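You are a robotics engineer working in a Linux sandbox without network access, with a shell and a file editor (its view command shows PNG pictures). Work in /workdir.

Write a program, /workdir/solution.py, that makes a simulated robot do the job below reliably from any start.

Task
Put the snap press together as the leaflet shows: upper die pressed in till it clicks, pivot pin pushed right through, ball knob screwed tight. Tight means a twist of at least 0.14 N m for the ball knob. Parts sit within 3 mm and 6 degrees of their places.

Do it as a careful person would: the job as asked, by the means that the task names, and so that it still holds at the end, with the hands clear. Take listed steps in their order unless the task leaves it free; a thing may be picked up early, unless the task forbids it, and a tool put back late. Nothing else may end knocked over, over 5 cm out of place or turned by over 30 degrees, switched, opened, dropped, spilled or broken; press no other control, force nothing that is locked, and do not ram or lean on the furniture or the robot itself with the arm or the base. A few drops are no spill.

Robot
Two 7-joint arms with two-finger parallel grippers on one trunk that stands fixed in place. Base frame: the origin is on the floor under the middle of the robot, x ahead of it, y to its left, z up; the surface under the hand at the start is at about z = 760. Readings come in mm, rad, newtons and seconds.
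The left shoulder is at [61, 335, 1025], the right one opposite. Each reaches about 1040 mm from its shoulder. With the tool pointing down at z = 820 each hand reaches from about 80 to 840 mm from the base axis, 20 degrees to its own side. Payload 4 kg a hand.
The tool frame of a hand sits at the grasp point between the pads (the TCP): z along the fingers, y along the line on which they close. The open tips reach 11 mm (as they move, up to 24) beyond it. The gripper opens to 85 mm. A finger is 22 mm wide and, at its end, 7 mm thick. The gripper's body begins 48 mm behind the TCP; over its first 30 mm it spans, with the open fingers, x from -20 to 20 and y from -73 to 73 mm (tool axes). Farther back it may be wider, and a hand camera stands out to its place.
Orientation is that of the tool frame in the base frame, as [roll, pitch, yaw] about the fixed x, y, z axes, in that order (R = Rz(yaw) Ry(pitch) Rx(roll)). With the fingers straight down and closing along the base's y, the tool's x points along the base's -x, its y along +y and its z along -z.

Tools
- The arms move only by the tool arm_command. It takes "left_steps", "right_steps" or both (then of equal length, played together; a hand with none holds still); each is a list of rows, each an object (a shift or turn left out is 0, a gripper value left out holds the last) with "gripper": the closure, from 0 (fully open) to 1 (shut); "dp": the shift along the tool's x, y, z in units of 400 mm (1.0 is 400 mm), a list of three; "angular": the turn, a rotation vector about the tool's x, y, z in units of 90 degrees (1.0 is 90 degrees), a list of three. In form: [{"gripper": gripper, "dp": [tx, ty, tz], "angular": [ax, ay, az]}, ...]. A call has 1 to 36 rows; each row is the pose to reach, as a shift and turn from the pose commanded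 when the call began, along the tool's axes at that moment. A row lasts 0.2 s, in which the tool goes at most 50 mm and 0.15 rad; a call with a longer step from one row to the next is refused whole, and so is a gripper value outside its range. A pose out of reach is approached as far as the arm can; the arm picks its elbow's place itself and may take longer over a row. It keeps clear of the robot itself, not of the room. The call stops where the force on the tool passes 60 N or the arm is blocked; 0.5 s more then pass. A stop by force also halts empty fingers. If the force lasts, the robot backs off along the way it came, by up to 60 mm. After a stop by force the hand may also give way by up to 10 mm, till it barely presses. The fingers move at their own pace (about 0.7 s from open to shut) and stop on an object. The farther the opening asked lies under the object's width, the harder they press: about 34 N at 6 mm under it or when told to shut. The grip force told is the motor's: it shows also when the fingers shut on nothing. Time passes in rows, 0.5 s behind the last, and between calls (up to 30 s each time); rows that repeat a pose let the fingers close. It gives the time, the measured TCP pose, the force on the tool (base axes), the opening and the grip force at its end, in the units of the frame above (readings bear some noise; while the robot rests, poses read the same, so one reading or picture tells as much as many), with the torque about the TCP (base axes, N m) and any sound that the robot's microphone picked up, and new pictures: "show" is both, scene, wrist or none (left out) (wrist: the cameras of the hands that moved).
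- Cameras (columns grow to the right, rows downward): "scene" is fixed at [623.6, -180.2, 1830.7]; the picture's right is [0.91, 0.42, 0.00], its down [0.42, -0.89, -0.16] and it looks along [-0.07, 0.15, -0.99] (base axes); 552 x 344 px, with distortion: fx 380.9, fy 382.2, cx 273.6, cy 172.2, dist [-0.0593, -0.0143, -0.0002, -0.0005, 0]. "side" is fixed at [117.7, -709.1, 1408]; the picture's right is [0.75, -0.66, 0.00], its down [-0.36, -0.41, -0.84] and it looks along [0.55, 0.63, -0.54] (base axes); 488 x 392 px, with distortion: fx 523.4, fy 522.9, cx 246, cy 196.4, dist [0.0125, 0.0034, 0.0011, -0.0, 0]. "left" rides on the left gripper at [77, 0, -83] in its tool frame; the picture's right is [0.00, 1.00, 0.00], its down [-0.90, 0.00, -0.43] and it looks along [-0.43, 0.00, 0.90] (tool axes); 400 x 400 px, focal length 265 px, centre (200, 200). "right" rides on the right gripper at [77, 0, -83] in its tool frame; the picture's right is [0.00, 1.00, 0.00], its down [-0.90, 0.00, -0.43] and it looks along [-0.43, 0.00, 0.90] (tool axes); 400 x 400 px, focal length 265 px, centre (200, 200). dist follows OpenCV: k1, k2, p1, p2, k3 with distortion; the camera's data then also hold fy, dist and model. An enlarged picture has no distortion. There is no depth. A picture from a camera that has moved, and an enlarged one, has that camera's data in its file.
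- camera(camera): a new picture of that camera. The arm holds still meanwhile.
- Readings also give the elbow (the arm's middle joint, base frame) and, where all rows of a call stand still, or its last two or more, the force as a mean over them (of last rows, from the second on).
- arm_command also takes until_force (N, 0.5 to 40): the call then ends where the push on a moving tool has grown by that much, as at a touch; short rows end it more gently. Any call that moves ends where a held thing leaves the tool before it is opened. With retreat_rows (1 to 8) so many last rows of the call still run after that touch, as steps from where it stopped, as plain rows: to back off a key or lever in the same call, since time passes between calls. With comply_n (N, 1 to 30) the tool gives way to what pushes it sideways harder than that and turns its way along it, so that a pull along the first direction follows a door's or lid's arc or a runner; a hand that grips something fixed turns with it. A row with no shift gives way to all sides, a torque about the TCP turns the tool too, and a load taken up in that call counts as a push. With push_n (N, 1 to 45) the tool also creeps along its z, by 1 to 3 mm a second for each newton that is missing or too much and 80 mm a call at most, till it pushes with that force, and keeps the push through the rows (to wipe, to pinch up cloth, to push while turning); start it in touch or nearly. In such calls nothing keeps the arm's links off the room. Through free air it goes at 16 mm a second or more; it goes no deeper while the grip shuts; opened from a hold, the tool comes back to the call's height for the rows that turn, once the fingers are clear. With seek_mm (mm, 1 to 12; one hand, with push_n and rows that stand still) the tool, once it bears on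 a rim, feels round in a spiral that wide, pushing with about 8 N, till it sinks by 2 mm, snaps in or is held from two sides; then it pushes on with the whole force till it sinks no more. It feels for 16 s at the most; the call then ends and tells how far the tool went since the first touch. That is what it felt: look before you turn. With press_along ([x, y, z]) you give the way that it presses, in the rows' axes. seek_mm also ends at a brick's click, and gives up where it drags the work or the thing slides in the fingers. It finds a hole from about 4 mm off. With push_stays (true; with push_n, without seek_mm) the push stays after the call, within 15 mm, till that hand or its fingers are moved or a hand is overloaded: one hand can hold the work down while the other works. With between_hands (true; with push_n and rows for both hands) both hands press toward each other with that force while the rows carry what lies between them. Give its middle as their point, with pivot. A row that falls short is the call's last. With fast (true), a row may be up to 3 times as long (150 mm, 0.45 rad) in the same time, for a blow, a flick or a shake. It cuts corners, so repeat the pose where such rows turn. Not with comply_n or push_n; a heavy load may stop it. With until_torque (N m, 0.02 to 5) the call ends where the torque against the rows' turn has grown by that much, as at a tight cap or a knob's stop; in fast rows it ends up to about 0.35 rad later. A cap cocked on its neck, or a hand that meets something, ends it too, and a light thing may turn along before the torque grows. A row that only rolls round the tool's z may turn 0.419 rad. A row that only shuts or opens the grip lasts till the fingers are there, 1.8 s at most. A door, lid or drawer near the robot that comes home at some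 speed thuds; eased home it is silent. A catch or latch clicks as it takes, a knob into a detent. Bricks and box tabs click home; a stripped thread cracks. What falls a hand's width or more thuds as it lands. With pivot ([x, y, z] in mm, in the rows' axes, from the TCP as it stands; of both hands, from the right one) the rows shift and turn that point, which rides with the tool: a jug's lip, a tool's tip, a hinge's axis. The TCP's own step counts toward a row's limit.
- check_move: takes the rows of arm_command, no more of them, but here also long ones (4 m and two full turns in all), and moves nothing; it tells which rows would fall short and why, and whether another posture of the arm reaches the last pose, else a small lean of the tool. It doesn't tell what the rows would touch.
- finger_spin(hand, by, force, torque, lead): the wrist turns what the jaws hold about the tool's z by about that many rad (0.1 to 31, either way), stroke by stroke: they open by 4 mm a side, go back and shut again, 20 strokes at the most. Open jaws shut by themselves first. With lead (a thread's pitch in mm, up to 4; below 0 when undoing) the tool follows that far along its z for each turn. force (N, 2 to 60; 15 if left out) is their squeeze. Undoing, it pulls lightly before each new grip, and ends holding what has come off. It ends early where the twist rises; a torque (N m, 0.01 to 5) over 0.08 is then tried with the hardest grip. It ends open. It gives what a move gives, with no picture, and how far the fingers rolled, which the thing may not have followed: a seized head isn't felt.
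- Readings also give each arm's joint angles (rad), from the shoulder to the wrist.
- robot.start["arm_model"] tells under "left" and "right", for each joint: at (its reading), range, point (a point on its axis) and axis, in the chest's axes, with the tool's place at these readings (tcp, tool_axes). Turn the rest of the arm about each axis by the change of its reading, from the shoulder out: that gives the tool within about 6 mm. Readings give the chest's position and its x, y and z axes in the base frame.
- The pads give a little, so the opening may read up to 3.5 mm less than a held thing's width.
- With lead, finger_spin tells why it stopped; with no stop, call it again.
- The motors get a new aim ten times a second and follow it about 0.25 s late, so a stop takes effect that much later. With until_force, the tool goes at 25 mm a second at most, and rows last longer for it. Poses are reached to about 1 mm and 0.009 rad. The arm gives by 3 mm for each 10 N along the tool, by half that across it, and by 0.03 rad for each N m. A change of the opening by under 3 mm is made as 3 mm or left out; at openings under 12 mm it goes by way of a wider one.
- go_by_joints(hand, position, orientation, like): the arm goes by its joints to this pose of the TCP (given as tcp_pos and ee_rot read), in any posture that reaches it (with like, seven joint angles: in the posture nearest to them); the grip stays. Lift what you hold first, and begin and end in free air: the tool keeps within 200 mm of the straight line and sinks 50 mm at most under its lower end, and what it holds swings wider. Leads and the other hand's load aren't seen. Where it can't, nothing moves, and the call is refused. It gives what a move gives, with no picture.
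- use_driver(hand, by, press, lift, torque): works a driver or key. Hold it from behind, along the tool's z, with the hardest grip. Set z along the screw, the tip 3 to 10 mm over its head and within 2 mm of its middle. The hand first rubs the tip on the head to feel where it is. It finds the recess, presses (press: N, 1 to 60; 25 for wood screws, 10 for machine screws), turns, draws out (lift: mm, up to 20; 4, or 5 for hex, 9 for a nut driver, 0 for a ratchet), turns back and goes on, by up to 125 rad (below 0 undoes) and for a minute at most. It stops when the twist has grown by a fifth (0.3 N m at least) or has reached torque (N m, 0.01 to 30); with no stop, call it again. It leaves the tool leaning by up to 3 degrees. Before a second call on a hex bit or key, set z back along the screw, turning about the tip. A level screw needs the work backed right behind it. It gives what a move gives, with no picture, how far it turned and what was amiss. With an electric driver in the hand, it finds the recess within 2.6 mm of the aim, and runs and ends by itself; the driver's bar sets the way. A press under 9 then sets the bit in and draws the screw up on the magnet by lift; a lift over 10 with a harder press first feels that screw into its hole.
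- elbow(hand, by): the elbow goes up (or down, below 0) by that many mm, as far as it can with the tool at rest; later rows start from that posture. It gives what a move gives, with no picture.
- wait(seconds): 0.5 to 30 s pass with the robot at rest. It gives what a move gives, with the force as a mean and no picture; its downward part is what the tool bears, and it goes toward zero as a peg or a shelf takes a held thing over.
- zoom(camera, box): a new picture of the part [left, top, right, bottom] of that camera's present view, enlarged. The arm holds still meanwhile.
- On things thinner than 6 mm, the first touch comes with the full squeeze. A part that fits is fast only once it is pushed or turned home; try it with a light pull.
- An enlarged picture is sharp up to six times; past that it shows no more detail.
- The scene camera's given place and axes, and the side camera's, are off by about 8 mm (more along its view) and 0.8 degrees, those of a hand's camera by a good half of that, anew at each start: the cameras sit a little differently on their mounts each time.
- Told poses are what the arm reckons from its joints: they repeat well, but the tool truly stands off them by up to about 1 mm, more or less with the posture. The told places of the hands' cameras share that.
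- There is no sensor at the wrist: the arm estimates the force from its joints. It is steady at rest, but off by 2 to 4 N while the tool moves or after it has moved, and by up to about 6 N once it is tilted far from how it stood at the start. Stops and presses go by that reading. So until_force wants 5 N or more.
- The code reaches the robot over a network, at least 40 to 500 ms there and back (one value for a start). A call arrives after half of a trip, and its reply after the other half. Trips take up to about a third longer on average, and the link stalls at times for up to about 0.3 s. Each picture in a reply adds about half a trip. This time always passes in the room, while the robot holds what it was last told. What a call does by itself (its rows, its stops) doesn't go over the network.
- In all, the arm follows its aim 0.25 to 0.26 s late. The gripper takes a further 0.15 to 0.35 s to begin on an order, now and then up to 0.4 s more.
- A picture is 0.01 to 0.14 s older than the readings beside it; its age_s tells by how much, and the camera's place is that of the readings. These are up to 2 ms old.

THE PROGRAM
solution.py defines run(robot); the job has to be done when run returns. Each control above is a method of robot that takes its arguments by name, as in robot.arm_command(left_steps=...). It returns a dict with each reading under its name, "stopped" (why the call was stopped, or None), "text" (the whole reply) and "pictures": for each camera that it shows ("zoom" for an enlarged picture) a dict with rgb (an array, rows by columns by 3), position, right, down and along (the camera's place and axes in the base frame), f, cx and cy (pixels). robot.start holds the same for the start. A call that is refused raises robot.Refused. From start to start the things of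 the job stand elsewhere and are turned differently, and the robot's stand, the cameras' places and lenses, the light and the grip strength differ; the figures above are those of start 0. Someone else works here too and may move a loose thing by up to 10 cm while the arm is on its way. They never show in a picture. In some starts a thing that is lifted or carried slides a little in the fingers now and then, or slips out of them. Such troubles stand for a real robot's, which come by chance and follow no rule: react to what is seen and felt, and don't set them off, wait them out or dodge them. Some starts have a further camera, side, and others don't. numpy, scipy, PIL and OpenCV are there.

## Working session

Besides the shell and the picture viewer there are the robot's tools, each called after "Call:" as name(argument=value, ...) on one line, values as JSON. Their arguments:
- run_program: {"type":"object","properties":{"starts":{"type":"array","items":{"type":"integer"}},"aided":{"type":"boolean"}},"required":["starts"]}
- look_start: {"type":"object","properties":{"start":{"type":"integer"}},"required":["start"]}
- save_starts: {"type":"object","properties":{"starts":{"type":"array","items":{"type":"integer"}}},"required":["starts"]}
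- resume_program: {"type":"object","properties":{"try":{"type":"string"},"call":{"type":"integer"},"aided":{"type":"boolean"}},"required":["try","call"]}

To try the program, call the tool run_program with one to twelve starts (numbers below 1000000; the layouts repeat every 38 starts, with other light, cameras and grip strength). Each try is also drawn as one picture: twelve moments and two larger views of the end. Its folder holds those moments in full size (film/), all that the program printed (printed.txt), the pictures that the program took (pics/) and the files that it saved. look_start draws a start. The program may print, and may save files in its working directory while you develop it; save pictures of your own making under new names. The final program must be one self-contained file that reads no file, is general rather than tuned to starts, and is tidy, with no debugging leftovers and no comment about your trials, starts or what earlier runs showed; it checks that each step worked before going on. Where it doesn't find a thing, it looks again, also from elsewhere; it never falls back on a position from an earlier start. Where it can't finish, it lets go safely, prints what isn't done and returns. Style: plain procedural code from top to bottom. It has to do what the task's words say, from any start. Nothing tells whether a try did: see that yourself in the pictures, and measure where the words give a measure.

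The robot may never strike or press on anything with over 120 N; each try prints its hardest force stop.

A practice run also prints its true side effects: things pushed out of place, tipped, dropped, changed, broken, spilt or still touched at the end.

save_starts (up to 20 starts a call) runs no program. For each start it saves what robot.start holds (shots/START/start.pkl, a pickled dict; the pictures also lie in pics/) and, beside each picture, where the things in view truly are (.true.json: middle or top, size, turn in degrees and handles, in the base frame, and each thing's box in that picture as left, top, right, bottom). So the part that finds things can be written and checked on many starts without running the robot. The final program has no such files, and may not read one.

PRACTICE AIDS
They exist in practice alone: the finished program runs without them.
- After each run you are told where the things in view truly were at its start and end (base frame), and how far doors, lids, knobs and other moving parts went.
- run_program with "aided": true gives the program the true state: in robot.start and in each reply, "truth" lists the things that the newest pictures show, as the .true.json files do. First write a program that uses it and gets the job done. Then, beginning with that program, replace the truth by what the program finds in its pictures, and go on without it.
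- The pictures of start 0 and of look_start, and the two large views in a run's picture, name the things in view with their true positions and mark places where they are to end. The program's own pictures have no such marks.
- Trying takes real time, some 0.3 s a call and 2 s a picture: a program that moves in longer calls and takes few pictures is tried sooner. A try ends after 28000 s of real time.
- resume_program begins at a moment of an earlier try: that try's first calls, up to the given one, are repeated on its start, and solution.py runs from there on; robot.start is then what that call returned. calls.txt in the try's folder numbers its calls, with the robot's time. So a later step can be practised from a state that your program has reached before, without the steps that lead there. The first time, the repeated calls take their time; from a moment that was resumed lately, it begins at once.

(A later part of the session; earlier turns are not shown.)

```bash
cd /workdir/dev; cat p4_plan.py dbg.py
```

```text
# ---------------------------------------------------------------- grips and plans

SPARE = 8.5                # how much wider than a part the jaws are opened
BACK = shift(z=-55)        # from a grip to where the hand comes from and goes to
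HANDOVER = 6.0             # cost of passing a part to the other hand
RELAY = 16.0               # cost of laying a part down and taking it anew


def slanted(slope, low, width):
    """The tool pose that has the z axis between its pads, with their lowest corner at low."""
    rise = 11 * np.cos(np.radians(slope)) + 6.5 * np.sin(np.radians(slope))
    return shift(z=low + rise) @ turn("y", 90 + slope) @ turn("z", 180) @ shift(z=6.5 - tip(width))


def grips(width, zone, slopes, low, base=LEVEL, sides=(0,), cost=0.0):
    """Ways to hold a part where it has this width. Two hands can hold different zones at once."""
    return [{"pose": base @ turn("z", side) @ slanted(slope, low, width) @ turn("z", flip), "width": width, "zone": zone,
             "cost": cost + 0.2 * rank} for rank, slope in enumerate(slopes) for side in sides for flip in (0, 180)]


GRIPS = {
    "lower die": grips(23.8, "body", (28, 36, 20, 44, 0, 60, 90), 16.5) + grips(9.4, "shank", (0,), -10, cost=1),
    "spring": grips(31.2, "top", (90, 70, 50, 30), 13) + grips(31.2, "top", (0,), 5, cost=1),
    "ram": grips(33, "head", (75, 90, 60, 45), 80.5, sides=range(0, 90, 15)) + grips(33, "head", (0,), 80.5, sides=range(0, 90, 15), cost=1)
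    + grips(15.8, "shank", (0, 30), 32, cost=1),
    "upper die": grips(22, "body", (8, 15, 0), -9) + grips(8, "stem", (90, 80), 17),
    "lever": [grip for x, cost in ((-95, 0), (-55, 1)) for grip in
              grips(11.6, x, (90, 70, 50), -4, shift(x=x), (0, 180), cost)
              + [grip for roll in (90, -90) for grip in grips(21.5, x, (90, 70), -3.5, shift(x=x) @ turn("x", roll), (0, 180), 1)]],
    "pin": grips(17.9, "head", (0, 30, 60, 90), 1.5) + grips(7.7, "shaft", (0,), -40, cost=1),
    "knob": [grip for slope in (90, 75, 60, 45, 30) for grip in grips(35.6, slope, (slope,), 8.5, cost=(90 - slope) / 90)],
}
TURNS = {name: np.array([turn("z", angle) for angle in range(0, 360, {"lever": 360, "ram": 90, "lower die": 4}.get(name, 15))]) for name in SEATS}

# For each part: the way it goes in, in the frame's axes, and how far before its seat it is held
# to be measured, is just clear of the rim, is surely past the rim, and is let go.
WAYS = {"lower die": ((0, 0, -1), 20, 17, 10.5, 0), "spring": ((0, 0, -1), 10, 6.5, 0.5, 0), "ram": ((0, 0, -1), 86, 49, 41, 0),
        "upper die": ((0, 0, 1), 15, 11.5, 4.5, 1.5), "lever": ((0, 0, -1), 31, 28, 21.5, 0), "pin": ((0, 1, 0), 44, 40, 32, 0),
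        "knob": ((0, 0, -1), 18, 14.5, 8.5, 7.5)}
LIFTS = {"lower die": 19, "ram": 25, "lever": 20, "knob": 18}
# How far from its place a part may be measured and still count as put in.
LIMITS = {"lower die": 3, "spring": 3.3, "ram": 5, "upper die": 4, "lever": 1.5, "pin": 20, "knob": 11}


def before_seat(name, distance):
    """The part's pose so far before its seat."""
    seat = fitted["lever"] @ inv(SEATS["lever"]) @ SEATS[name] if name == "knob" and "lever" in fitted else SEATS[name]
    return things["frame"] @ shift(*-np.multiply(WAYS[name][0], distance)) @ seat


def jaw_states(name, grip):
    """The tool's balls with open jaws, with shut ones, and with the part between them."""
    shut = hand_balls(grip["width"])
    return hand_balls(grip["width"] + SPARE), shut, np.r_[shut, part_balls(name, inv(grip["pose"]))]


def present_grip(hand):
    return {"pose": inv(held[hand][1]), "width": held[hand][2], "cost": 0}


def rated(hand, grip, steps, obstacles, heavy=False):
    """The paths in steps, given as (poses, balls), as plans: (cost, poses, first posture)."""
    paths = np.stack([poses for poses, _ in steps], 1)
    others = robot_balls(hand, arms[OTHER[hand]]["parked"])
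    costs, angles = rate_paths(hand, paths, [balls for _, balls in steps], obstacles, 0.5, others, heavy)
    return list(zip(costs + grip["cost"], paths, angles))


def easiest(plans):
    return min(plans, key=lambda plan: plan[0])


def plan_pick(hand, name, pose, grip):
    """In along the fingers to the grip (the third pose), up out of its holder, and on upward or backward."""
    wide, shut, loaded = jaw_states(name, grip)
    at = np.tile(pose @ TURNS[name] @ grip["pose"], (2, 1, 1))
    lifted, upward = raised(at, LIFTS.get(name, 12)), (np.arange(len(at)) < len(at) / 2)[:, None, None]
    steps = [(at @ BACK, wide), (at @ shift(z=-25), wide), (at, np.r_[wide, shut]), (lifted, shut)]
    steps += [(np.where(upward, raised(lifted, way), lifted @ shift(z=-way)), loaded) for way in (20, 40, 60)]
    return easiest(rated(hand, grip, steps, scene([name])))


def plan_seat(hand, name, grip):
    """In along the fingers to where the part is measured (the third pose), on to its seat, and back along the fingers."""
    wide, shut, loaded = jaw_states(name, grip)
    _, wait, clear, _, end = WAYS[name]
    ready, entering, seated = (before_seat(name, distance) @ TURNS[name] @ grip["pose"] for distance in (wait, (clear + end) / 2, end))
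    steps = [(ready @ BACK, loaded), (ready @ shift(z=-25), shut), (ready, shut), (entering, shut),
             (seated, np.r_[wide, shut]), (seated @ BACK, wide)]
    return easiest(rated(hand, grip, steps, scene([name]), heavy=name == "upper die"))


def plan_strokes(hand, grip):
    """In along the fingers to the knob on its stud (the second pose), and a quarter turn round with it."""
    wide = jaw_states("knob", grip)[0]
    arc = [shift(*before_seat("knob", 3)[:3, 3]) @ TURNS["knob"] @ turn("z", -angle) @ grip["pose"] for angle in (0, 30, 60, 90)]
    return easiest(rated(hand, grip, [(poses, wide) for poses in (arc[0] @ BACK, *arc)], scene(["knob"])))


def plan_touch(hand, spots, others, heavy=False):
    """Down along a spot's z with shut fingertips till they are at the spot (the second pose)."""
    tips = [shift(x=(11 * np.sin(np.radians(slope)) - 6.5 * np.cos(np.radians(slope))) * (slope < 90)) @ slanted(slope, 0, 0) @ turn("z", flip)
            for slope in (90, 70, 50, 35, 20) for flip in (0, 180)]
    tips = np.array([turn("z", side) @ pose for pose in tips for side in range(0, 360, 15)])
    paths = np.concatenate([np.stack([spot @ shift(z=40) @ tips, spot @ tips], 1) for spot in spots])
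    costs, angles = rate_paths(hand, paths, [hand_balls(0)] * 2, scene(), 1.5, others, heavy)
    return easiest(zip(costs, paths, angles))


def free_spots(count):
    """Random points on the table, among the places where the things stood."""
    return chance.dirichlet(np.full(len(link["places"]), 0.4), count) @ link["places"]


def plan_rest(hand, onward=None):
    """Down to a free spot with the held part lying as it can rest (the second pose), and back along the fingers.

    Given the onward costs, the spot is one where the part is easily taken again.
    """
    name, carried, _ = held[hand]
    grip = present_grip(hand)
    wide, _, loaded = jaw_states(name, grip)
    tilts = [rest[0] @ twirl for rest in LOOKS[name][1] for twirl in TURNS[name][::max(1, len(TURNS[name]) // 12)]]
    rests = np.array([laid(name, tilt, 0.5) @ grip["pose"] for tilt in tilts])
    drops = np.maximum(0, TABLE + 3 - (placed(rests, wide[:, :3])[..., 2] - wide[:, 3]).min(1))
    rests = [raised(rest, drop) for rest, drop in zip(rests, drops) if drop < drops.min() + 5]
    at = np.array([shift(*spot) @ turn("z", chance.uniform(0, 360)) @ rests[chance.integers(len(rests))] for spot in free_spots(2000)])
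    lifted = {other: raised(pose, 100) for other, pose in scene().items()}
    gaps = room_gap(placed(raised(at, 100), loaded[:, :3]), loaded[:, 3], lifted)
    at = at[gaps >= min(25, np.quantile(gaps, 0.97))]
    plans = rated(hand, grip, [(raised(at, 50), loaded), (at, wide), (at @ BACK, wide)], scene())
    best = easiest(plans)
    if onward:
        plans = [(cost + min([plan[0] for plan in plan_fetch(name, path[1] @ carried, onward, np.inf)] + [99]), path, angles)
                 for cost, path, angles in [plan for plan in plans if plan[0] < best[0] + 2][:10]]
    return easiest(plans or [best])


def onward_costs(name):
    """For each hand and grip, what it costs to get the part from there into the press."""
    costs = {hand: np.array([plan_seat(hand, name, grip)[0] for grip in GRIPS[name]]) for hand in HANDS}
    passing = np.array([[HANDOVER + a["cost"] if a["zone"] != b["zone"] else np.inf for b in GRIPS[name]] for a in GRIPS[name]])
    for hand in HANDS * 2:
        costs[hand] = np.minimum(costs[hand], (passing + costs[OTHER[hand]]).min(1))
    return costs


def plan_fetch(name, pose, onward, relay):
    """The ways to pick the part up, best first, as (cost, hand, grip, path, posture); relay is the cost by way of the table."""
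    plans = []
    for hand in HANDS:
        for grip, rest in zip(GRIPS[name], np.minimum(onward[hand], relay)):
            if np.isfinite(rest):
                cost, path, angles = plan_pick(hand, name, pose, grip)
                plans.append((cost + rest, hand, grip, path, angles))
    return sorted((plan for plan in plans if np.isfinite(plan[0])), key=lambda plan: plan[0])


def plan_takes(name, giving, width, onward, budget):
    """Grips, as (cost, grip, pose), in which the other hand can take the part from this one."""
    def swept(pose, wide):
        return np.vstack([np.c_[placed(pose @ shift(z=-back), balls[:, :3]), balls[:, 3]]
                          for balls, back in ((hand_balls(wide), 0), (hand_balls(wide + SPARE), 0), (hand_balls(wide + SPARE), 20))])

    giver, takes = swept(giving, width), []
    for grip, cost in zip(GRIPS[name], onward):
        if cost + HANDOVER < budget:
            poses, taker = TURNS[name] @ grip["pose"], swept(LEVEL, grip["width"])
            gaps = ball_gap(placed(poses, taker[:, :3]), taker[:, 3], giver, 8)
            takes += [(cost + (8 - gap) / 4, grip, pose) for gap, pose in zip(gaps, poses) if gap > 0.8]
    return sorted(takes, key=lambda take: take[0])


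def plan_meeting(hand, onward, budget):
    """Where the hands can meet low over the table, if that leads on for less than the budget.

    Gives the giver's pose and posture, and the taker's grip, its pose in the part's axes and its posture; or None.
    """
    name, carried, width = held[hand]
    other, giving = OTHER[hand], inv(carried)
    takes = plan_takes(name, giving, width, onward[other], budget)
    if not takes:
        return None
    count = 5000
    parts = np.tile(LEVEL, (count, 1, 1))
    parts[:, :3, :3] = Rotation.from_quat(chance.normal(0, 1, (count, 4))).as_matrix()
    parts[:, :3, 3] = np.c_[free_spots(count), TABLE + 40 + 240 * chance.random(count) ** 2]
    parts = parts @ shift(*-middle_of(name, LEVEL))
    picks = (chance.random(count) ** 2 * len(takes)).astype(int)
    gives, grabs = parts @ giving, parts @ np.array([takes[k][2] for k in picks])
    good = np.flatnonzero((gives[:, 2, 2] < 0.3) & (grabs[:, 2, 2] < 0.3))
    give_cost, give_angles = rate_paths(hand, np.stack([gives, gives @ BACK], 1)[good], [tool_balls(hand)] * 2, scene(), 18,
                                        robot_balls(hand, arms[other]["parked"]))
    grab_paths = np.stack([grabs @ BACK, grabs], 1)[good]
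    cost = give_cost + rate_paths(other, grab_paths, [hand_balls(40)] * 2, scene(), 18, robot_balls(other, arms[hand]["parked"]))[0]
    cost += [takes[k][0] for k in picks[good]] + (parts[good, 2, 3] - TABLE) / 60
    for k in np.argsort(cost)[:30]:
        angles, strain = best_postures(other, grab_paths[k:k + 1], scene(), robot_balls(other, give_angles[k]))
        if np.isfinite(cost[k] + strain[0]):
            return gives[good[k]], give_angles[k], *takes[picks[good[k]]][1:], angles[0]
    return None


# ---- development harness
import pickle, time, base64
np.set_printoptions(precision=2, suppress=True, linewidth=200)
NAMES = {"snap press frame": "frame", "lower die": "lower die", "return spring": "spring", "square ram": "ram", "press lever": "lever",
         "pivot pin": "pin", "upper die": "upper die", "ball knob": "knob", "die rack": "rack", "pin cradle": "cradle", "lever rest": "rest"}
TRUTH, T0, N, DEPTH, SHOT = {}, time.time(), [0], [0], [0]
LOG = open("log.txt", "w")
def say(*a): _print("[%d %ds]" % (N[0], time.time() - T0) + " " * DEPTH[0], *a, flush=True, file=LOG)
_print = print
def print(*a): say("PRINT", *a); _print(*a, flush=True)
def wrap(name, after=None, before=None, nest=False):
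    f = globals()[name]
    def g(*a, **k):
        memo = before(*a, **k) if before else None
        DEPTH[0] += nest
        try: r = f(*a, **k)
        finally: DEPTH[0] -= nest
        if after: after(r, memo, *a, **k)
        return r
    globals()[name] = g
def rel(P): 
    Q = inv(things["frame"]) @ P; return "%s r%s" % (Q[:3, 3], np.degrees(rotation_of(Q)).round(1))
def dev(name, P):
    Q = inv(before_seat(name, 0)) @ P; z = before_seat(name, 0)[:3, :3].T @ P[:3, 2]
    return "d%s tilt%s yaw %.1f" % (Q[:3, 3], np.degrees(z[:2]).round(1), heading(Q))
def picture(tag, views, poses, names):
    ims = []
    for view in views:
        k = 600 / max(view["rgb"].shape[:2]); im = cv2.resize((255 * (view["rgb"] / 255.) ** 0.75).astype(np.uint8), None, fx=k, fy=k, interpolation=cv2.INTER_CUBIC)
        for name in names:
            if name not in poses: continue
            P, W = outline(name, poses, view)
            if len(P) == 0: continue
            s, nr, sz = across(view, P, W); ok = edge_gaps(view, s, nr)[0] < 1 + 0.4 / sz
            for p, o in zip((s + 0.5) * k - 0.5, ok): cv2.circle(im, (int(round(p[0])), int(round(p[1]))), 1, (0, 255, 255) if o else (255, 0, 255), -1)
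        ims.append(cv2.copyMakeBorder(im, 0, 600 - im.shape[0], 0, 0, cv2.BORDER_CONSTANT))
    SHOT[0] += 1; f = "v%02d_%s" % (SHOT[0], tag.replace(" ", ""))
    cv2.imwrite(f + ".jpg", np.hstack(ims)[..., ::-1])
    pickle.dump(dict(views=[{k: v for k, v in w.items() if k not in ("edges", "colours", "top")} for w in views], poses=poses, eyes=dict(eyes), things=dict(things), fitted=dict(fitted),
                     tools={h: tool(h) for h in HANDS}, held=dict(held), truth=dict(TRUTH)), open(f + ".pkl", "wb"))
    return f
class Spy:
    def __init__(s, robot): s.r = robot; s.start = robot.start; s.Refused = robot.Refused
    def __getattr__(s, control):
        def f(**k):
            try: r = getattr(s.r, control)(**k)
            except s.r.Refused as e:
                say("REFUSED", control, str(e)[:150]); raise
            N[0] += 1; link["t"] = r.get("time_s", 0)
            for th in r.get("truth") or []: TRUTH[NAMES.get(th["name"], th["name"])] = th
            if r["stopped"] and "as much as was asked" not in r["stopped"]: say("STOPPED", control, r["stopped"][:150])
            for l in r["text"].split("\n"):
                if l.startswith("heard") or "out of reach" in l: say("TEXT", l[:150])
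            return r
        return f
def truth(name):
    t = TRUTH.get(name); return "" if not t else "truth %s y%s t%s" % (t["centre"], t["yaw"], t["tilt"])
def _state(name): pickle.dump(dict(things=things, fitted=fitted, held=held, eyes=eyes, arms=arms, places=link["places"], first=link["first view"], scene={k: v for k, v in link["pictures"]["scene"].items() if k != "rgb"}), open("state_%d.pkl" % N[0], "wb")); say("=====", name)
def _ease(r, m, hand, goal, step, limit=8):
    if link.get("verbose") or r > 1.5: say("ease", hand[0], "went %.1f short %.2f" % (m - r, r), "F", things["frame"][:3, :3].T @ force(hand))
def _measure(r, m, name, expected, axes, spread, views):
    poses = {**scene(), name: expected if r is None else r}
    f = picture("m_" + name, views, poses, ["frame", name] + ["lever"] * (name in ("knob", "pin")))
    say(f, "None" if r is None else "moved %s %s" % ((inv(axes) @ r @ inv(expected) @ axes)[:3, 3], np.degrees(rotation_of(inv(axes) @ r @ inv(expected) @ axes)).round(1)),
        "sup", np.array([support(name, poses, v)[0] for v in views]), np.array([support("frame", poses, v)[0] for v in views]), "frame moved", (inv(m) @ things["frame"])[:2, 3].round(1),
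        ("lever %s %s" % (dev("lever", poses["lever"]), np.array([support("lever", poses, v)[0] for v in views]))) if name in ("knob", "pin") and "lever" in fitted else "")
def _recognise(r, m, name, views, middle, reach, known, guesses=()):
    if views[-1]["camera"] != "scene" and name != "frame" and (len(views) > 1 or r[1] < 0.5):
        f = picture("r_" + name, views, {**known, **({name: r[0]} if r[1] else {})}, [name])
        say(f, None if not r[1] else "%s z%s sup %.2f" % (middle_of(name, r[0]).round(1), r[0][:3, 2], r[1]), truth(name))
def _survey(r, m, view, names):
    say(picture("survey", [view], scene(), list(scene())), " ".join("%s%s" % (n[:3], middle_of(n, things[n]).round().astype(int)) if n in things else n + ":NONE" for n in names))
def _plan(r, m, name, pose, onward, relay):
    if r and np.isfinite(relay): c, h, g, p, q = r[0]; say("plan", h, g["zone"], "slope %d" % np.degrees(np.arcsin(-p[2][2, 2])), "cost %.1f" % c, len(r))
wrap("put_in", before=_state, nest=True)
wrap("ease", _ease, lambda hand, goal, *a, **k: short_of(hand, goal))
wrap("measure", _measure, lambda *a: things["frame"])
wrap("recognise", _recognise)
wrap("recognise_fallen", _recognise)
wrap("survey_all", lambda r, m, view, names: _survey(r, m, view, list(scene())))
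wrap("novelties", lambda r, m, view: _survey(r, m, view, list(scene())))
wrap("plan_fetch", _plan)
wrap("calibrate", lambda r, m, views: say("calibrated", r[:3, 3], "%.1f" % heading(r), np.array([support("frame", {"frame": r}, v)[0] for v in views]), truth("frame"), views[0]["camera"], np.r_[eyes[views[0]["camera"]][:3, 3], np.degrees(rotation_of(eyes[views[0]["camera"]]))]))
wrap("close_on", lambda r, m, hand, name, width: name in fitted or say("grip", hand, name, m, "->", opening(hand), force(hand)), lambda hand, *a: opening(hand))
wrap("check", lambda r, m, name, *a, **k: say("check", name, "%.2f" % r, dev(name, things["frame"] @ fitted[name]), truth(name)))
wrap("press", lambda r, m, hand, way, n, *a, **k: say("press", hand[0], n, "z %.1f" % (tool(hand)[2, 3] - (aim(hand, 0)[2, 3] if hand in held else 0)), np.array([force(h)[2] for h in HANDS])))
wrap("finish", before=lambda: _state("finish"), nest=True)
wrap("recover", before=lambda: _state("recover"), nest=True)
wrap("put_down", before=lambda hand, *a: say("put_down", hand))
wrap("hand_over", before=lambda hand, give, *a: say("hand_over", hand, give[:3, 3].round()))
wrap("frame_given", lambda r, m, hand: say("frame_given %.2f" % r, things["frame"][:3, :3].T @ force(hand)))
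wrap("last_look", lambda r, m, hand, name: say("last_look", hand, name, (r - scene()[name])[:3, 3]))
wrap("stroke", lambda r, m, hand, start, grip, degrees, squeeze: say("stroke %d/%.1f twist %.2f" % (degrees, squeeze, r), link["heard"][-20:]) if r > 0.1 or link.get("verbose") else None)
wrap("hold_down", lambda r, m, hand, spots, n, o: say("hold_down", hand, n, r, force(hand), "slope %d" % np.degrees(np.arcsin(-tool(hand)[2, 2]))))
wrap("novelties", lambda r, m, view: say("novelties", [p[:2].round() for p in r]))
def _examine(r, m, name, guess): say("examine", name, middle_of(name, guess).round(), r)
wrap("examine", _examine)
wrap("plan_strokes", lambda r, m, hand, grip: np.isfinite(r[0]) and r[0] < 1.6 and say("strokes", hand, grip["zone"], "%.1f" % r[0]))
wrap("travel", lambda r, m, hand, *a: r or say("travel failed", hand))
_run = run
def run(robot):
    robot = Spy(robot)
    if "STATE" in globals():
        S = pickle.loads(base64.b64decode(STATE)); N[0] = CALL
        def wake(robot):
            link.update(robot.start, robot=robot, heard="", places=S["places"][:, :2], pictures={"scene": S["scene"]}); link["verbose"] = 1; link["first view"] = S.get("first")
            for k in ("things", "fitted", "held", "eyes", "arms"): globals()[k].update(S[k])
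            call("wait", seconds=0.5)
        globals().update(wake=wake, get_bearings=lambda: None)
    _run(robot)
```

```bash
cd /workdir/dev; cat p5_job.py
```

```text
# ---------------------------------------------------------------- handling the parts

TIGHT = 0.2                # N m; the knob needs 0.14, and the reading is rough


def go(hand, pose, angles):
    if not travel(hand, pose, angles):
        raise Setback(f"the {hand} arm found no way")


def close_on(hand, name, width):
    """Shut the jaws; they must come to rest at the part's width."""
    if abs(set_jaws(hand, 0) - width) > 3.5:
        set_jaws(hand, width + SPARE)
        settle(hand, tool(hand) @ BACK)
        raise Setback(f"the fingers missed the {name}")


def reach_in(hand, name, goal):
    """Bring the open fingers along their own line round the part."""
    settle(hand, goal @ shift(z=-32), 0.5)
    if ease(hand, goal, 4, 10) > 2.5:
        settle(hand, tool(hand) @ BACK)
        raise Setback(f"the fingers met something on their way to the {name}")
    settle(hand, goal, 0.5)


def let_go(hand):
    _, _, width = held.pop(hand)
    set_jaws(hand, width + SPARE)
    settle(hand, tool(hand) @ BACK)


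def press(hand, way, newtons, move=LEVEL, **options):
    return follow(hand, [move] * 8, push_n=newtons, press_along=list(np.array(way, float) @ tool(hand)[:3, :3]), **options)


def hold_down(hand, spots, newtons, others):
    """Press straight down on one of the spots with shut fingertips, and stay so; gives whether the hand could get there."""
    cost, path, angles = plan_touch(hand, spots, others, heavy=newtons > 20)
    if np.isinf(cost):
        return False
    set_jaws(hand, 0)
    go(hand, path[0], angles)
    settle(hand, path[1], 0.5)
    unloaded = force(hand)
    press(hand, (0, 0, -1), newtons, push_stays=True)
    sideways = (force(hand) - unloaded) * (1, 1, 0)
    press(hand, (0, 0, -1), newtons, shift(*sideways / 3 @ tool(hand)[:3, :3]), push_stays=True)
    return True


def put_down(hand, onward=None):
    """Lay the held part on a free spot of the table."""
    park(OTHER[hand])
    cost, path, angles = plan_rest(hand, onward)
    if np.isinf(cost):
        raise Setback(f"there is no place to lay the {held[hand][0]} down")
    go(hand, path[0], angles)
    ease(hand, raised(path[1], -1), 4)
    name, carried, _ = held[hand]
    things[name] = tool(hand) @ carried
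    let_go(hand)


def steady_rest(hand):
    """A lever that lies askew between its rest's posts may be wedged there: hold the rest down with this hand."""
    if "rest" not in things:
        return False
    lever = inv(things["rest"]) @ things["lever"]
    if not (5 < lowest("lever", lever) < 12 and 2.5 < abs(heading(lever)) < 177.5):
        return False
    others = robot_balls(hand)
    others = np.r_[others, part_balls("lever", things["lever"])]
    spots = [things["rest"] @ shift(*spot) for spot in grid((-30, 0, 30), (-24, 24), 11)]
    return hold_down(hand, spots, 10, np.r_[others, others + (0, 0, LIFTS["lever"], 0)])


def fetch(name, onward, relay):
    """Pick the part up in a grip that leads on into the press."""
    for _, hand, grip, path, angles in plan_fetch(name, things[name], onward, relay)[:4]:
        park(OTHER[hand])
        set_jaws(hand, grip["width"] + SPARE)
        if travel(hand, path[0], angles):
            break
    else:
        raise Setback(f"no hand can take the {name} where it is")
    pose = last_look(hand, name)
    path = pose @ inv(things[name]) @ path
    reach_in(hand, name, path[2])
    steadied = name == "lever" and steady_rest(OTHER[hand])
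    close_on(hand, name, grip["width"])
    del things[name]
    held[hand] = name, inv(path[2]) @ pose, grip["width"]
    glide(hand, path[3], 4)
    if steadied:
        settle(OTHER[hand], raised(tool(OTHER[hand]), LIFTS[name]) @ BACK)
        park(OTHER[hand])
    glide(hand, path[-1], 8)


def hand_over(hand, give, give_angles, grip, take, take_angles):
    """Pass the held part to the other hand."""
    other, name = OTHER[hand], held[hand][0]
    go(hand, give, give_angles)
    set_jaws(other, grip["width"] + SPARE)
    go(other, tool(hand) @ held[hand][1] @ take @ BACK, take_angles)
    views = [shoot(camera, corners(name, tool(hand) @ held[hand][1]), 15) for camera in (hand, other)]
    if not measure_held(hand, views):
        raise Setback(f"the {name} doesn't show in the hand as it should")
    pose = as_told(views[1], tool(hand) @ held[hand][1])
    reach_in(other, name, pose @ take)
    close_on(other, name, grip["width"])
    held[other] = name, inv(take), grip["width"]
    let_go(hand)


def bring(name):
    """Get the part to just before its seat, by way of the other hand or the table if need be; gives the hand that has it."""
    onward = onward_costs(name)
    relay = min(costs.min() for costs in onward.values()) + RELAY
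    for _ in range(6):
        if not held:
            locate(name)
            fetch(name, onward, relay)
        hand = next(iter(held))
        park(OTHER[hand])
        cost, path, angles = plan_seat(hand, name, present_grip(hand))
        if meeting := plan_meeting(hand, onward, min(cost, relay)):
            hand_over(hand, *meeting)
        elif cost < relay:
            go(hand, path[0], angles)
            settle(hand, path[2])
            return hand
        else:
            put_down(hand, onward)
            relay += 3 * RELAY
    raise Setback(f"the hands can't bring the {name} to the press")


def line_up(hand, name):
    """Measure the held part against the press with both hands' cameras; gives whether that worked."""
    points = np.r_[corners(name, tool(hand) @ held[hand][1]), corners(name, before_seat(name, WAYS[name][2]))]
    fork = placed(things["frame"], grid((60, 115), (-20, 20), (190, 255)))
    views = []
    for target in (points, fork if name == "lever" else points):
        views += filter(None, [look(target, 22, views, **CLOSE_UP, hands=[OTHER[hand]])])
    park(OTHER[hand])
    return measure_held(hand, [shoot(hand, points, 22)] + views)


def aim(hand, distance, offset=LEVEL):
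    """The tool's pose that has the held part so far before its seat, and off by an offset in the seat's axes."""
    name, carried, _ = held[hand]
    seat = before_seat(name, distance)
    angle = heading(inv(seat) @ tool(hand) @ carried)
    if name in ("ram", "lever"):
        angle = 360 / len(TURNS[name]) * round(angle * len(TURNS[name]) / 360)
    return seat @ offset @ turn("z", angle) @ inv(carried)


def feel_in(hand, name, offset=LEVEL):
    """Ease the held part into its seat, trying in a spiral if it meets the rim; gives whether it got there."""
    _, wait, clear, inside, end = WAYS[name]
    settle(hand, aim(hand, wait, offset), 0.4)
    if ease(hand, aim(hand, clear, offset), 3) > 2:
        return False
    square = name == "ram"
    for k in range(12 if square else 7):
        around = offset @ shift(*turn("z", 137.5 * k)[:3, 0] * k ** 0.5 * (0.35 if square else 0.65))
        around = around @ turn("z", square * ((k + 1) % 3 - 1) * (1.5 + k / 6))
        settle(hand, aim(hand, clear, around), 0.25)
        if ease(hand, aim(hand, inside, around), 1, 8 + square * k / 2) < 1.8:
            return ease(hand, aim(hand, end - 0.7, around), 2, 8 + square * 4) < 2.5
    return False


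def seat_lever(hand, name):
    """Lower the lever into the fork clear of the back stop, then slide it back."""
    if not feel_in(hand, name, shift(x=-3.5)):
        return False
    settle(hand, aim(hand, 0.4, shift(x=-3.5)), 0.4)
    settle(hand, aim(hand, 0.3), 0.25)
    return True


def frame_given(hand):
    """How far along the pin the frame's fork shows from its place, in this hand's camera."""
    name, carried, _ = held[hand]
    view = shoot(hand, corners(name, before_seat(name, 0)), 35)
    pose = refined("frame", things["frame"], [view], {**scene(), name: tool(hand) @ carried}, np.array([0.8, 3, 0.5, 1, 0.1, 0.2]))
    return placed(inv(things["frame"]) @ as_told(view, pose), [PIVOT])[0, 1]


def push_pin(hand, name):
    """Push the pin through in stages; the frame would give way if it missed a hole, so look after each."""
    settle(hand, aim(hand, WAYS[name][1]), 0.25)
    ease(hand, aim(hand, WAYS[name][2]), 1.5)
    at_rest = frame_given(hand)
    for distance in (WAYS[name][3], 22, 9):
        if ease(hand, aim(hand, distance), 1.5) > 2 or frame_given(hand) - at_rest > 2.5:
            return False
    return ease(hand, aim(hand, -0.5), 1.5) < 2


def snap_in(hand, name):
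    """Hold the ram down with the other hand, and press the upper die up into it till it clicks."""
    other = OTHER[hand]
    if not hold_down(other, [things["frame"] @ shift(z=FORK_FLOOR + 3)], 40, robot_balls(other)):
        return False
    link["heard"] = ""
    if feel_in(hand, name):
        for newtons in (12, 17, 22, 26, 30, 35):
            if "snap" in link["heard"] or tool(hand)[2, 3] > aim(hand, -2.5)[2, 3] or press(hand, UP, newtons)["stopped"]:
                break
        press(hand, UP, 2)
    settle(other, raised(tool(other), 45))
    return "snap" in link["heard"] and "pop" not in link["heard"]


def off_place(name, pose):
    """How far, in mm, the ends of a part's axis are from their places; the lever may swing sideways in its fork."""
    ends = corners(name, LEVEL) * ((1, 0, 0) if name == "lever" else UP)
    errors = placed(inv(before_seat(name, 0)) @ pose, ends) - ends
    return norm(errors * ((1, 0, 0.3) if name == "lever" else 1), axis=1).max()


def check(name, hand=None):
    """Measure where a part sits in the press, beginning with this hand's camera; gives how far along its axis it stands out."""
    expected = scene()[name]
    views = [shoot(hand, corners(name, expected), 25)] if hand else []
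    for count in (2, 4):
        for _ in range(count - len(views)):
            views += filter(None, [look(corners(name, expected), 25, views, **CLOSE_UP)])
        pose = measure(name, expected, expected, FORKED if name == "lever" else SEATED, views) if views else None
        if pose is not None and off_place(name, pose) < LIMITS[name]:
            fitted[name] = inv(things["frame"]) @ pose
            return (inv(before_seat(name, 0)) @ pose)[2, 3]
    del fitted[name]
    if pose is not None:
        things[name] = pose
    raise Setback(f"the {name} isn't in its place")


def set_in(hand, name):
    """Line the held part up with its seat, set it in and let go."""
    step = {"upper die": snap_in, "lever": seat_lever, "pin": push_pin}.get(name, feel_in)
    for _ in range(3):
        if line_up(hand, name) and step(hand, name):
            return let_go(hand)
        settle(hand, aim(hand, WAYS[name][1]))
    raise Setback(f"the {name} didn't go in")


def put_in(name):
    """Find a part, bring it to the press, set it in and see that it sits."""
    for hand in [hand for hand in held if held[hand][0] != name]:
        put_down(hand)
    hand = bring(name)
    try:
        set_in(hand, name)
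    except Setback:
        if hand in held:
            ease(hand, aim(hand, WAYS[name][1]), 3)
            raise
        things.pop(name, None)
        for side in HANDS:
            back_off(side)
    fitted[name] = inv(things["frame"]) @ before_seat(name, WAYS[name][4] * (name == "knob"))
    check(name, hand)


def push_pin_home():
    """See that the pin is right through; push on its head with a fingertip if it isn't."""
    for allowed in (1.2, 1.6, 2, 2.4):
        if (out := check("pin")) < allowed:
            return
        spot = before_seat("pin", out + 3) @ shift(z=12)
        cost, path, angles, hand = easiest((*plan_touch(hand, [spot], robot_balls(hand, arms[OTHER[hand]]["parked"])), hand) for hand in HANDS)
        if np.isfinite(cost):
            park(OTHER[hand])
            set_jaws(hand, 0)
            go(hand, path[0], angles)
            settle(hand, path[1], 0.5)
            ease(hand, shift(*things["frame"][:3, 1] * (out + 4.5)) @ path[1], 1)
            settle(hand, path[0])
            fitted["pin"] = SEATS["pin"]
    raise Setback("the pin isn't right through")


def stroke(hand, start, grip, degrees, squeeze):
    """Swing the open jaws back to start, shut them on the knob, turn it and open them; gives the twist that it bore at the end."""
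    def arc(first, last):
        return [row(inv(tool(hand)) @ start @ inv(grip["pose"]) @ turn("z", -angle) @ shift(z=-angle / 150) @ grip["pose"])
                for angle in np.linspace(first, last, 2 + int(abs(last - first) / 7.6))[1:]]

    back = arc(heading(start @ inv(tool(hand))), 0)
    reply = call("arm_command", **{hand + "_steps": back + [{**back[-1], **jaws(grip["width"] - squeeze)}] * 2 + arc(0, degrees)})
    loaded, width = torque(hand), opening(hand)
    set_jaws(hand, grip["width"] + SPARE)
    if reply["stopped"] or abs(width - grip["width"]) > 3.5:
        raise Setback("the fingers lost the knob")
    borne, along = loaded - torque(hand), tool(hand)[:3, 2]
    return min(borne[2], borne @ along / along[2])


def turn_knob(squeeze):
    """Bring the lever to the middle of its fork, and screw the knob down till the fingers slip on it; gives whether it is tight."""
    cost, path, angles, hand, grip = easiest((*plan_strokes(hand, grip), hand, grip) for hand in HANDS for grip in GRIPS["knob"])
    if np.isinf(cost):
        raise Setback("no hand can turn the knob")
    park(OTHER[hand])
    set_jaws(hand, grip["width"] + SPARE)
    go(hand, path[0], angles)
    start = shift(*last_look(hand, "knob")[:2, 3] - before_seat("knob", 3)[:2, 3]) @ path[1]
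    reach_in(hand, "knob", start)
    close_on(hand, "knob", grip["width"])
    start = shift(*-things["frame"][:3, 1] * fitted["knob"][1, 3]) @ start
    settle(hand, start, 0.4)
    set_jaws(hand, grip["width"] + SPARE)
    fitted.update(lever=SEATS["lever"], knob=raised(SEATS["knob"], 2))
    firm = 0
    for _ in range(36):
        firm = (firm + 1) * (stroke(hand, start, grip, 20 if firm else 90, squeeze) > TIGHT)
        if firm == 3:
            break
    settle(hand, tool(hand) @ BACK)
    return check("knob", hand) < 2.5 and firm == 3


def finish():
    """Screw the knob tight, and see that this has neither worked the pin out nor left the lever askew."""
    push_pin_home()
    for squeeze, aside in ((4.5, 1.6), (6, 2.2), (9, 2.8)):
        tight = turn_knob(squeeze)
        push_pin_home()
        if tight and abs(fitted["knob"][1, 3]) < aside:
            return
    raise Setback("the knob isn't tight")


def back_off(hand):
    """Draw the hand away if it stands close to anything."""
    balls, poses = tool_balls(hand), np.array([tool(hand), tool(hand) @ BACK, raised(tool(hand), 55)])
    here, behind, _ = room_gap(placed(poses, balls[:, :3]), balls[:, 3], scene())
    if here < 12:
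        ease(hand, poses[1 if behind > here else 2], 5, 12)


def frame_stands():
    """Measure the frame anew from two sides; gives whether it is about where it was."""
    views, pose = [], things["frame"]
    for _ in range(2):
        views += filter(None, [look(corners("frame", pose)[::5], 30, views, (300, 380), (35, 50, 65))])
        if not views:
            return False
        pose = refined("frame", pose, views, scene(fitted), STANDING / 2)
    if borne_out("frame", {**scene(), "frame": pose}, views)[0] < 0.55:
        return False
    things["frame"] = pose
    return True


def recover():
    """After a setback, get the hands clear and see whether the frame and its newest part still stand as they did."""
    for hand in HANDS:
        back_off(hand)
    if not frame_stands():
        find_frame(clear_overview())
        frame_stands()
    if fitted:
        check(list(fitted)[-1])


def next_step():
    if "places" not in link:
        return "bearings"
    return next((name for name in SEATS if name not in fitted), "tightening")


def run(robot):
    wake(robot)
    setbacks, shaken, done = [], False, False
    while not done and setbacks.count(step := next_step()) < 7:
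        try:
            if step == "bearings":
                get_bearings()
            elif shaken:
                shaken = False
                recover()
            elif step == "tightening":
                finish()
                done = True
            else:
                put_in(step)
        except (Setback, robot.Refused) as trouble:
            print(f"{step}: {trouble}")
            setbacks.append(step)
            shaken = step != "bearings"
    for hand in HANDS:
        try:
            if hand in held:
                put_down(hand)
            park(hand)
        except (Setback, robot.Refused) as trouble:
            print(trouble)
    missing = [name for name in SEATS if name not in fitted]
    print("The press is put together." if done else f"Not done: {', '.join(missing + ['tightening the knob'])}.")
```

```bash
cd /workdir/runs; grep -v -E "^\[[0-9]+ [0-9]+s\] +(ease|last_look|strokes)" 034_start50/log.txt | cut -c1-230 | sed -n 1,200p | awk 'NR>8' | head -130
```

```text
[65 218s]  examine lower die [585. 162. 775.] True
[65 222s]  plan left body slope 28 cost 1.9 18
[74 240s]  grip left lower die 32.0 -> 23.6 [ 0.1  2.7 -0.8]
[94 277s]  v04_m_lowerdie moved [2.02 0.27 1.37] [-0.9 -0.  -1.5] sup [1.   0.94 0.95] [0.98 0.91 0.9 ] frame moved [-0.3 -0.6] 
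[120 307s]  v05_m_lowerdie moved [-0.13 -0.83 -0.23] [-0.5  0.3  0.1] sup [1. 1.] [0.98 0.99] frame moved [-0.1 -0.1] 
[120 307s]  check lower die -0.27 d[-0.01 -0.71 -0.27] tilt[0.3 0.5] yaw 0.2 truth [648.0, -13.0, 801.0] y-67.0 t0
[120 307s] ===== spring
[128 317s]  v06_r_spring [ 535.  -103.8  776. ] z[0. 0. 1.] sup 0.98 truth [535.0, -103.0, 776.0] y145.0 t0
[128 317s]  examine spring [ 534. -105.  776.] True
[128 318s]  plan left top slope 70 cost 0.5 14
[149 344s] PRINT spring: the fingers missed the spring
[149 344s] ===== recover
[168 370s]  v07_m_lowerdie moved [ 0.13  1.11 -0.46] [ 0.6 -0.1  0.1] sup [1. 1.] [0.99 0.97] frame moved [0.3 0.6] 
[168 370s]  check lower die -0.58 d[-0.15 -0.24 -0.58] tilt[ 0.2 -0. ] yaw 0.3 truth [648.0, -13.0, 801.0] y-67.0 t0
[168 370s] ===== spring
[172 376s]  v08_r_spring None truth [519.0, -46.0, 776.0] y151.0 t0
[175 380s]  v09_r_spring [519.6 -46.9 776. ] z[0. 0. 1.] sup 0.94 truth [519.0, -46.0, 776.0] y151.0 t0
[175 380s]  examine spring [ 535. -104.  776.] True
[175 381s]  plan left top slope 70 cost 0.5 14
[194 401s]  grip left spring 40.0 -> 31.6 [ 0.3  1.  -0.9]
[232 462s]  v10_m_spring moved [0.47 0.57 1.32] [0.9 0.9 0.7] sup [0.99 0.95 0.57] [0.95 0.99 0.84] frame moved [0.2 0.6] 
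[262 498s]  v11_m_spring moved [ 0.05 -0.61 -1.07] [ 0.   0.1 -0. ] sup [1.   0.75] [0.99 0.92] frame moved [-0.1 -0.1] 
[262 498s]  check spring -1.12 d[ 0.17 -0.62 -1.12] tilt[ 0.1 -0.1] yaw -0.2 truth [648.0, -12.0, 928.0] y102.0 t0
[262 498s] ===== ram
[277 523s]  v12_r_ram [557.6 192.9 812.5] z[-0. -0.  1.] sup 0.93 truth [557.0, 194.0, 812.0] y-53.0 t180
[277 523s]  examine ram [557. 192. 812.] True
[277 524s]  plan right head slope 74 cost 0.3 99
[301 549s]  grip right ram 41.2 -> 32.4 [-0.6  0.1  0.3]
[321 593s]  v13_m_ram moved [-0.94  0.8  -0.55] [-0.1  0.2  1.6] sup [0.99 0.89 0.88] [0.98 0.84 0.7 ] frame moved [-0.9  0.2] 
[415 748s]  v14_m_ram moved [-0.22  0.4   0.22] [-0.6  0.4  0.5] sup [0.98 0.87 0.73] [0.96 0.7  0.85] frame moved [-0.1 -0.6] 
[447 799s]  v15_m_ram moved [ 0.84 -0.35 -0.61] [-0.4  0.1 -0.1] sup [1.   0.96] [0.99 0.88] frame moved [0.9 0.7] 
[447 799s]  check ram -0.51 d[-0.21 -1.04 -0.51] tilt[-0.   0.4] yaw -0.1 truth [647.0, -13.0, 910.0] y-48.0 t180
[447 799s] ===== upper die
[461 824s]  v16_r_upperdie [393.9 211.9 772.3] z[-0.  0.  1.] sup 0.95 truth [394.0, 213.0, 772.0] y-28.0 t180
[461 824s]  examine upper die [394. 213. 772.] True
[461 825s]  plan left stem slope 80 cost 8.3 8
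[481 847s]  grip left upper die 16.0 -> 7.6 [1.4 0.2 0. ]
[483 852s]  hand_over left [551. 192. 855.]
[485 858s]  STOPPED go_by_joints stopped (left hand): the held thing left the tool; the commanded pose is now the measured one
[485 858s] PRINT upper die: the upper die slipped out of the fingers
[485 858s] ===== recover
[504 886s]  v17_m_ram moved [0.42 0.73 0.11] [ 0.2  0.3 -0. ] sup [0.92 0.99] [0.87 0.86] frame moved [0.9 0.6] 
[504 886s]  check ram -0.34 d[-0.68 -0.91 -0.34] tilt[0.3 0.3] yaw -0.2 truth [647.0, -13.0, 910.0] y-48.0 t180
[504 886s] ===== upper die
[513 897s]  v18_r_upperdie None truth [443.0, 40.0, 772.0] y-41.0 t180
[516 901s]  v19_r_upperdie None truth [443.0, 40.0, 772.0] y-41.0 t180
[522 911s]  v20_r_upperdie None truth [443.0, 40.0, 772.0] y-41.0 t180
[522 911s]  examine upper die [457. 156. 772.] False
[533 925s]  v21_survey fra[670   7 872] lea[736 367 892] kno[612 120 804] lev[ 762 -240  776] pin[741 -95 778] cra[748 -91 770] rac[584 157 773] res[ 598 -213  768] lower die:NONE spring:NONE ram:NONE
[533 925s]  novelties [array([443.,  37.])]
[540 937s]  v22_r_upperdie [443.   39.3 772.3] z[-0. -0.  1.] sup 0.95 truth [443.0, 40.0, 772.0] y-41.0 t180
[540 937s]  examine upper die [444.  40. 772.] True
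[540 938s]  plan left stem slope 89 cost 7.9 8
[553 952s]  grip left upper die 16.4 -> 8.0 [1.6 0.4 0.6]
[555 957s]  hand_over left [461. 193. 862.]
[570 993s]  v23_m_upperdie moved [-0.88 -0.18 -0.6 ] [0.6 0.4 0. ] sup [0.99 0.93] [0. 0.] frame moved [0. 0.] 
[578 1003s]  grip right upper die 30.8 -> 21.6 [ 1.5 -2.4  0.4]
[616 1070s]  v24_m_upperdie moved [ 0.68  0.3  -1.39] [0.3 0.5 0.2] sup [0.99 0.95 0.99] [0.97 0.99 0.9 ] frame moved [-1.  -0.4] 
[625 1091s]  press l 40 z 981.8 [39.5  0.7]
[626 1097s]  press l 40 z 981.7 [40.2  0.6]
[626 1097s]  hold_down left 40 True [-5.6  3.4 40.2] slope 48
[640 1138s]  press r 12 z -1.1 [ 40.2 -11.8]
[641 1144s]  press r 17 z -0.6 [ 40.1 -18.7]
[642 1149s]  TEXT heard: snap
[642 1149s]  press r 22 z 0.6 [ 40.5 -22.9]
[643 1155s]  press r 2 z 0.3 [39.9 -7.1]
[659 1181s]  v25_m_upperdie moved [ 0.87  0.06 -0.28] [-0.2  0.1 -0.1] sup [0.98 0.98] [1.   0.93] frame moved [ 0.7 -0.1] 
[659 1181s]  check upper die -0.21 d[ 0.24  0.18 -0.21] tilt[0.1 0.3] yaw -0.2 truth [648.0, -12.0, 860.0] y-57.0 t180
[659 1181s] ===== lever
[665 1200s]  v26_r_lever [ 762.5 -240.5  776.6] z[ 0.06 -0.05  1.  ] sup 0.96 truth [763.0, -239.0, 777.0] y47.0 t0
[665 1200s]  examine lever [ 762. -240.  776.] True
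[665 1200s]  plan right -95 slope 69 cost 0.5 8
[677 1216s]  grip right lever 20.4 -> 12.0 [ 1.1 -2.1 -0.8]
[700 1265s]  v27_m_lever moved [ 0.12  0.36 -0.1 ] [-0.2  0.3  0.1] sup [0.92 0.85 0.92] [0.95 0.79 0.85] frame moved [-0.3  0.4] 
[727 1301s]  v28_m_lever moved [ 0.13 -0.84 -0.44] [ 0.2 -0.1 -0. ] sup [0.95 0.98] [0.89 0.93] frame moved [0.9 0.2] 
[727 1301s]  check lever -0.43 d[-0.77 -0.74 -0.43] tilt[-0.1 -0.2] yaw 0.1 truth [646.0, -14.0, 974.0] y42.0 t0
[727 1301s] ===== pin
[734 1314s]  v29_r_pin [742.2 -93.  776.6] z[-0.92 -0.39 -0.  ] sup 0.87 truth [741.0, -92.0, 778.0] y-66.0 t90
[734 1314s]  examine pin [741. -95. 778.] True
[734 1314s]  plan right head slope 59 cost 2.8 6
[751 1332s]  grip right pin 26.8 -> 17.6 [ 2.1 -0.2 -0.2]
[785 1395s]  v30_m_pin moved [ 0.37 -0.06 -1.04] [-0.7  0.  -1.4] sup [0.98 0.98 0.97] [0.89 0.96 0.95] frame moved [ 0.6 -0.2] lever d[-0.77 -0.74 -0.43] tilt[-0.1 -0.2] yaw 0.1 [0.62 0.84 0.85]
[792 1402s]  frame_given -0.63 [-0.93 -3.73 -1.7 ]
[794 1405s]  frame_given -1.41 [-1.01 -4.73 -1.6 ]
[796 1409s]  frame_given -0.76 [-1.79 -4.7  -0.7 ]
[798 1415s]  frame_given -0.50 [-1.37 -4.68 -1.4 ]
[812 1437s]  v31_m_pin moved [ 0.1  -0.53  0.35] [ 0.7  0.2 -0. ] sup [1.   0.98] [0.84 0.97] frame moved [-0.6 -0.2] lever d[-0.77 -0.74 -0.43] tilt[-0.1 -0.2] yaw 0.1 [0.94 0.53]
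[812 1437s]  check pin 0.20 d[ 0.96 -0.62  0.2 ] tilt[ 0.3 -0.7] yaw -0.1 truth [713.0, 43.0, 968.0] y41.0 t91
[812 1437s] ===== knob
[818 1444s]  v32_r_knob [611.3 120.5 804.5] z[0. 0. 1.] sup 0.96 truth [612.0, 121.0, 804.0] y-83.0 t0
[818 1444s]  examine knob [612. 120. 804.] True
[818 1445s]  plan right 75 slope 75 cost 0.4 18
[843 1467s]  grip right knob 44.0 -> 35.6 [ 0.4 -1.  -1.2]
[851 1478s]  STOPPED go_by_joints stopped (right hand): the held thing left the tool; the commanded pose is now the measured one
[851 1478s]  TEXT heard: thud
[851 1478s] PRINT knob: the knob slipped out of the fingers
[851 1478s] ===== recover
[875 1510s]  v33_m_pin moved [-0.59  0.13 -0.38] [ 0.1 -0.   0. ] sup [0.98 1.  ] [0.97 0.89] frame moved [-0.1  0.7] lever d[-0.77 -0.74 -0.43] tilt[-0.1 -0.2] yaw 0.1 [0.56 0.8 ]
[875 1510s]  check pin 0.17 d[ 0.82 -0.61  0.17] tilt[ 0.5 -0.9] yaw -0.1 truth [713.0, 43.0, 968.0] y41.0 t91
[875 1510s] ===== knob
[877 1513s]  v34_r_knob None truth [508.0, -205.0, 777.0] y-76.0 t64
[880 1517s]  v35_r_knob None truth [508.0, -205.0, 777.0] y-76.0 t64
[886 1529s]  v36_r_knob None truth [508.0, -205.0, 777.0] y-76.0 t64
[886 1529s]  examine knob [557.  34. 778.] False
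[901 1547s]  v37_survey fra[670   7 872] lea[736 367 892] cra[748 -91 770] rac[585 157 773] res[ 598 -213  768] lower die:NONE spring:NONE ram:NONE upper die:NONE lever:NONE pin:NONE
[901 1547s]  novelties [array([ 507., -207.])]
[909 1558s]  v38_r_knob [ 507.8 -204.1  778.1] z[ 0. -0.  1.] sup 0.76 truth [508.0, -205.0, 777.0] y-76.0 t64
[914 1566s]  v39_r_knob [ 508.3 -204.8  776.8] z[-0.85  0.21  0.48] sup 0.96 truth [508.0, -205.0, 777.0] y-76.0 t64
[914 1566s]  examine knob [ 505. -208.  804.] True
[914 1567s]  plan left 60 slope 58 cost 0.9 16
[931 1589s]  grip left knob 44.4 -> 35.6 [-0.1  1.4  0.8]
[953 1634s]  v40_m_knob moved [1.81 0.05 0.5 ] [-1.8 -3.6 -1.4] sup [0.99 1.   0.99] [0.94 0.   0.  ] frame moved [ 1.1 -0.4] lever d[-1.28 -0.33 -0.08] tilt[-0.  -0.2] yaw 0.6 [0.99 0.98 0.99]
[978 1664s]  v41_m_knob moved [-0.42 -0.98  0.59] [ 0.4 -0.4  0. ] sup [1. 1.] [0.88 0.92] frame moved [-0.2  0.1] lever d[ 0.02 -0.53 -0.19] tilt[-0.  -0.1] yaw 0.8 [0.97 0.7 ]
[978 1664s]  check knob 8.05 d[-1.5  -0.21  8.05] tilt[-0.4 -0.5] yaw -0.2 truth [575.0, -82.0, 1005.0] y108.0 t0
[978 1664s] ===== finish
[990 1681s]  v42_m_pin moved [-0.98  0.04  0.43] [-0.2  0.3  0. ] sup [0.98 0.97] [0.98 0.89] frame moved [-0.8  0.4] lever d[ 0.02 -0.53 -0.19] tilt[-0.  -0.1] yaw 0.8 [0.87 0.89]
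[990 1681s]  check pin 0.52 d[ 0.98 -0.61  0.52] tilt[ 1.1 -0.6] yaw -0.2 truth [713.0, 42.0, 968.0] y43.0 t91
[1018 1772s]  stroke 90/4.5 twist 0.13 ard: snapheard: thud
[1052 1951s]  stroke 90/4.5 twist 0.18 ard: snapheard: thud
[1053 1960s]  STOPPED arm_command stopped in row 26 (left hand): the held thing left the tool; the commanded pose is now the measured one
[1054 1961s] PRINT tightening: the fingers lost the knob
[1054 1961s] ===== recover
[1079 1993s]  v43_m_knob moved [ 0.51  6.38 -1.52] [-1.6 -0.2  0.1] sup [1. 1.] [0.93 0.  ] frame moved [0.8 0.1] lever d[-0.77 -0.1  -0.12] tilt[-0.  -0.4] yaw -2.1 [0.8  0.99]
[1079 1993s]  check knob 0.59 d[ 0.31 -0.62  0.59] tilt[-0.2  2.1] yaw 2.4 truth [566.0, -70.0, 997.0] y104.0 t0
[1079 1993s] ===== finish
[1095 2012s]  v44_m_pin moved [-1.22 -0.29  2.95] [ 0.6 -1.3  0. ] sup [1. 1.] [0.98 0.91] frame moved [0.3 1.2] lever d[-0.77 -0.1  -0.12] tilt[-0.  -0.4] yaw -2.1 [0.98 0.84]
[1095 2012s]  check pin 4.32 d[-0.17 -0.95  4.32] tilt[ 0.1 -1.2] yaw -0.2 truth [715.0, 39.0, 968.0] y37.0 t92
[1133 2065s]  v45_m_pin moved [-0.11 -0.47  0.05] [0.7 0.  0. ] sup [1. 1.] [0.98 0.91] frame moved [-0.2  0.3] lever d[-0.77 -0.1  -0.12] tilt[-0.  -0.4] yaw -2.1 [0.97 0.86]
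[1133 2065s]  check pin 0.09 d[ 0.27 -0.5   0.09] tilt[ 0.1 -0.7] yaw -0.0 truth [712.0, 43.0, 968.0] y40.0 t91
[1153 2099s]  STOPPED arm_command stopped in row 15 (left hand): the held thing left the tool; the commanded pose is now the measured one
```

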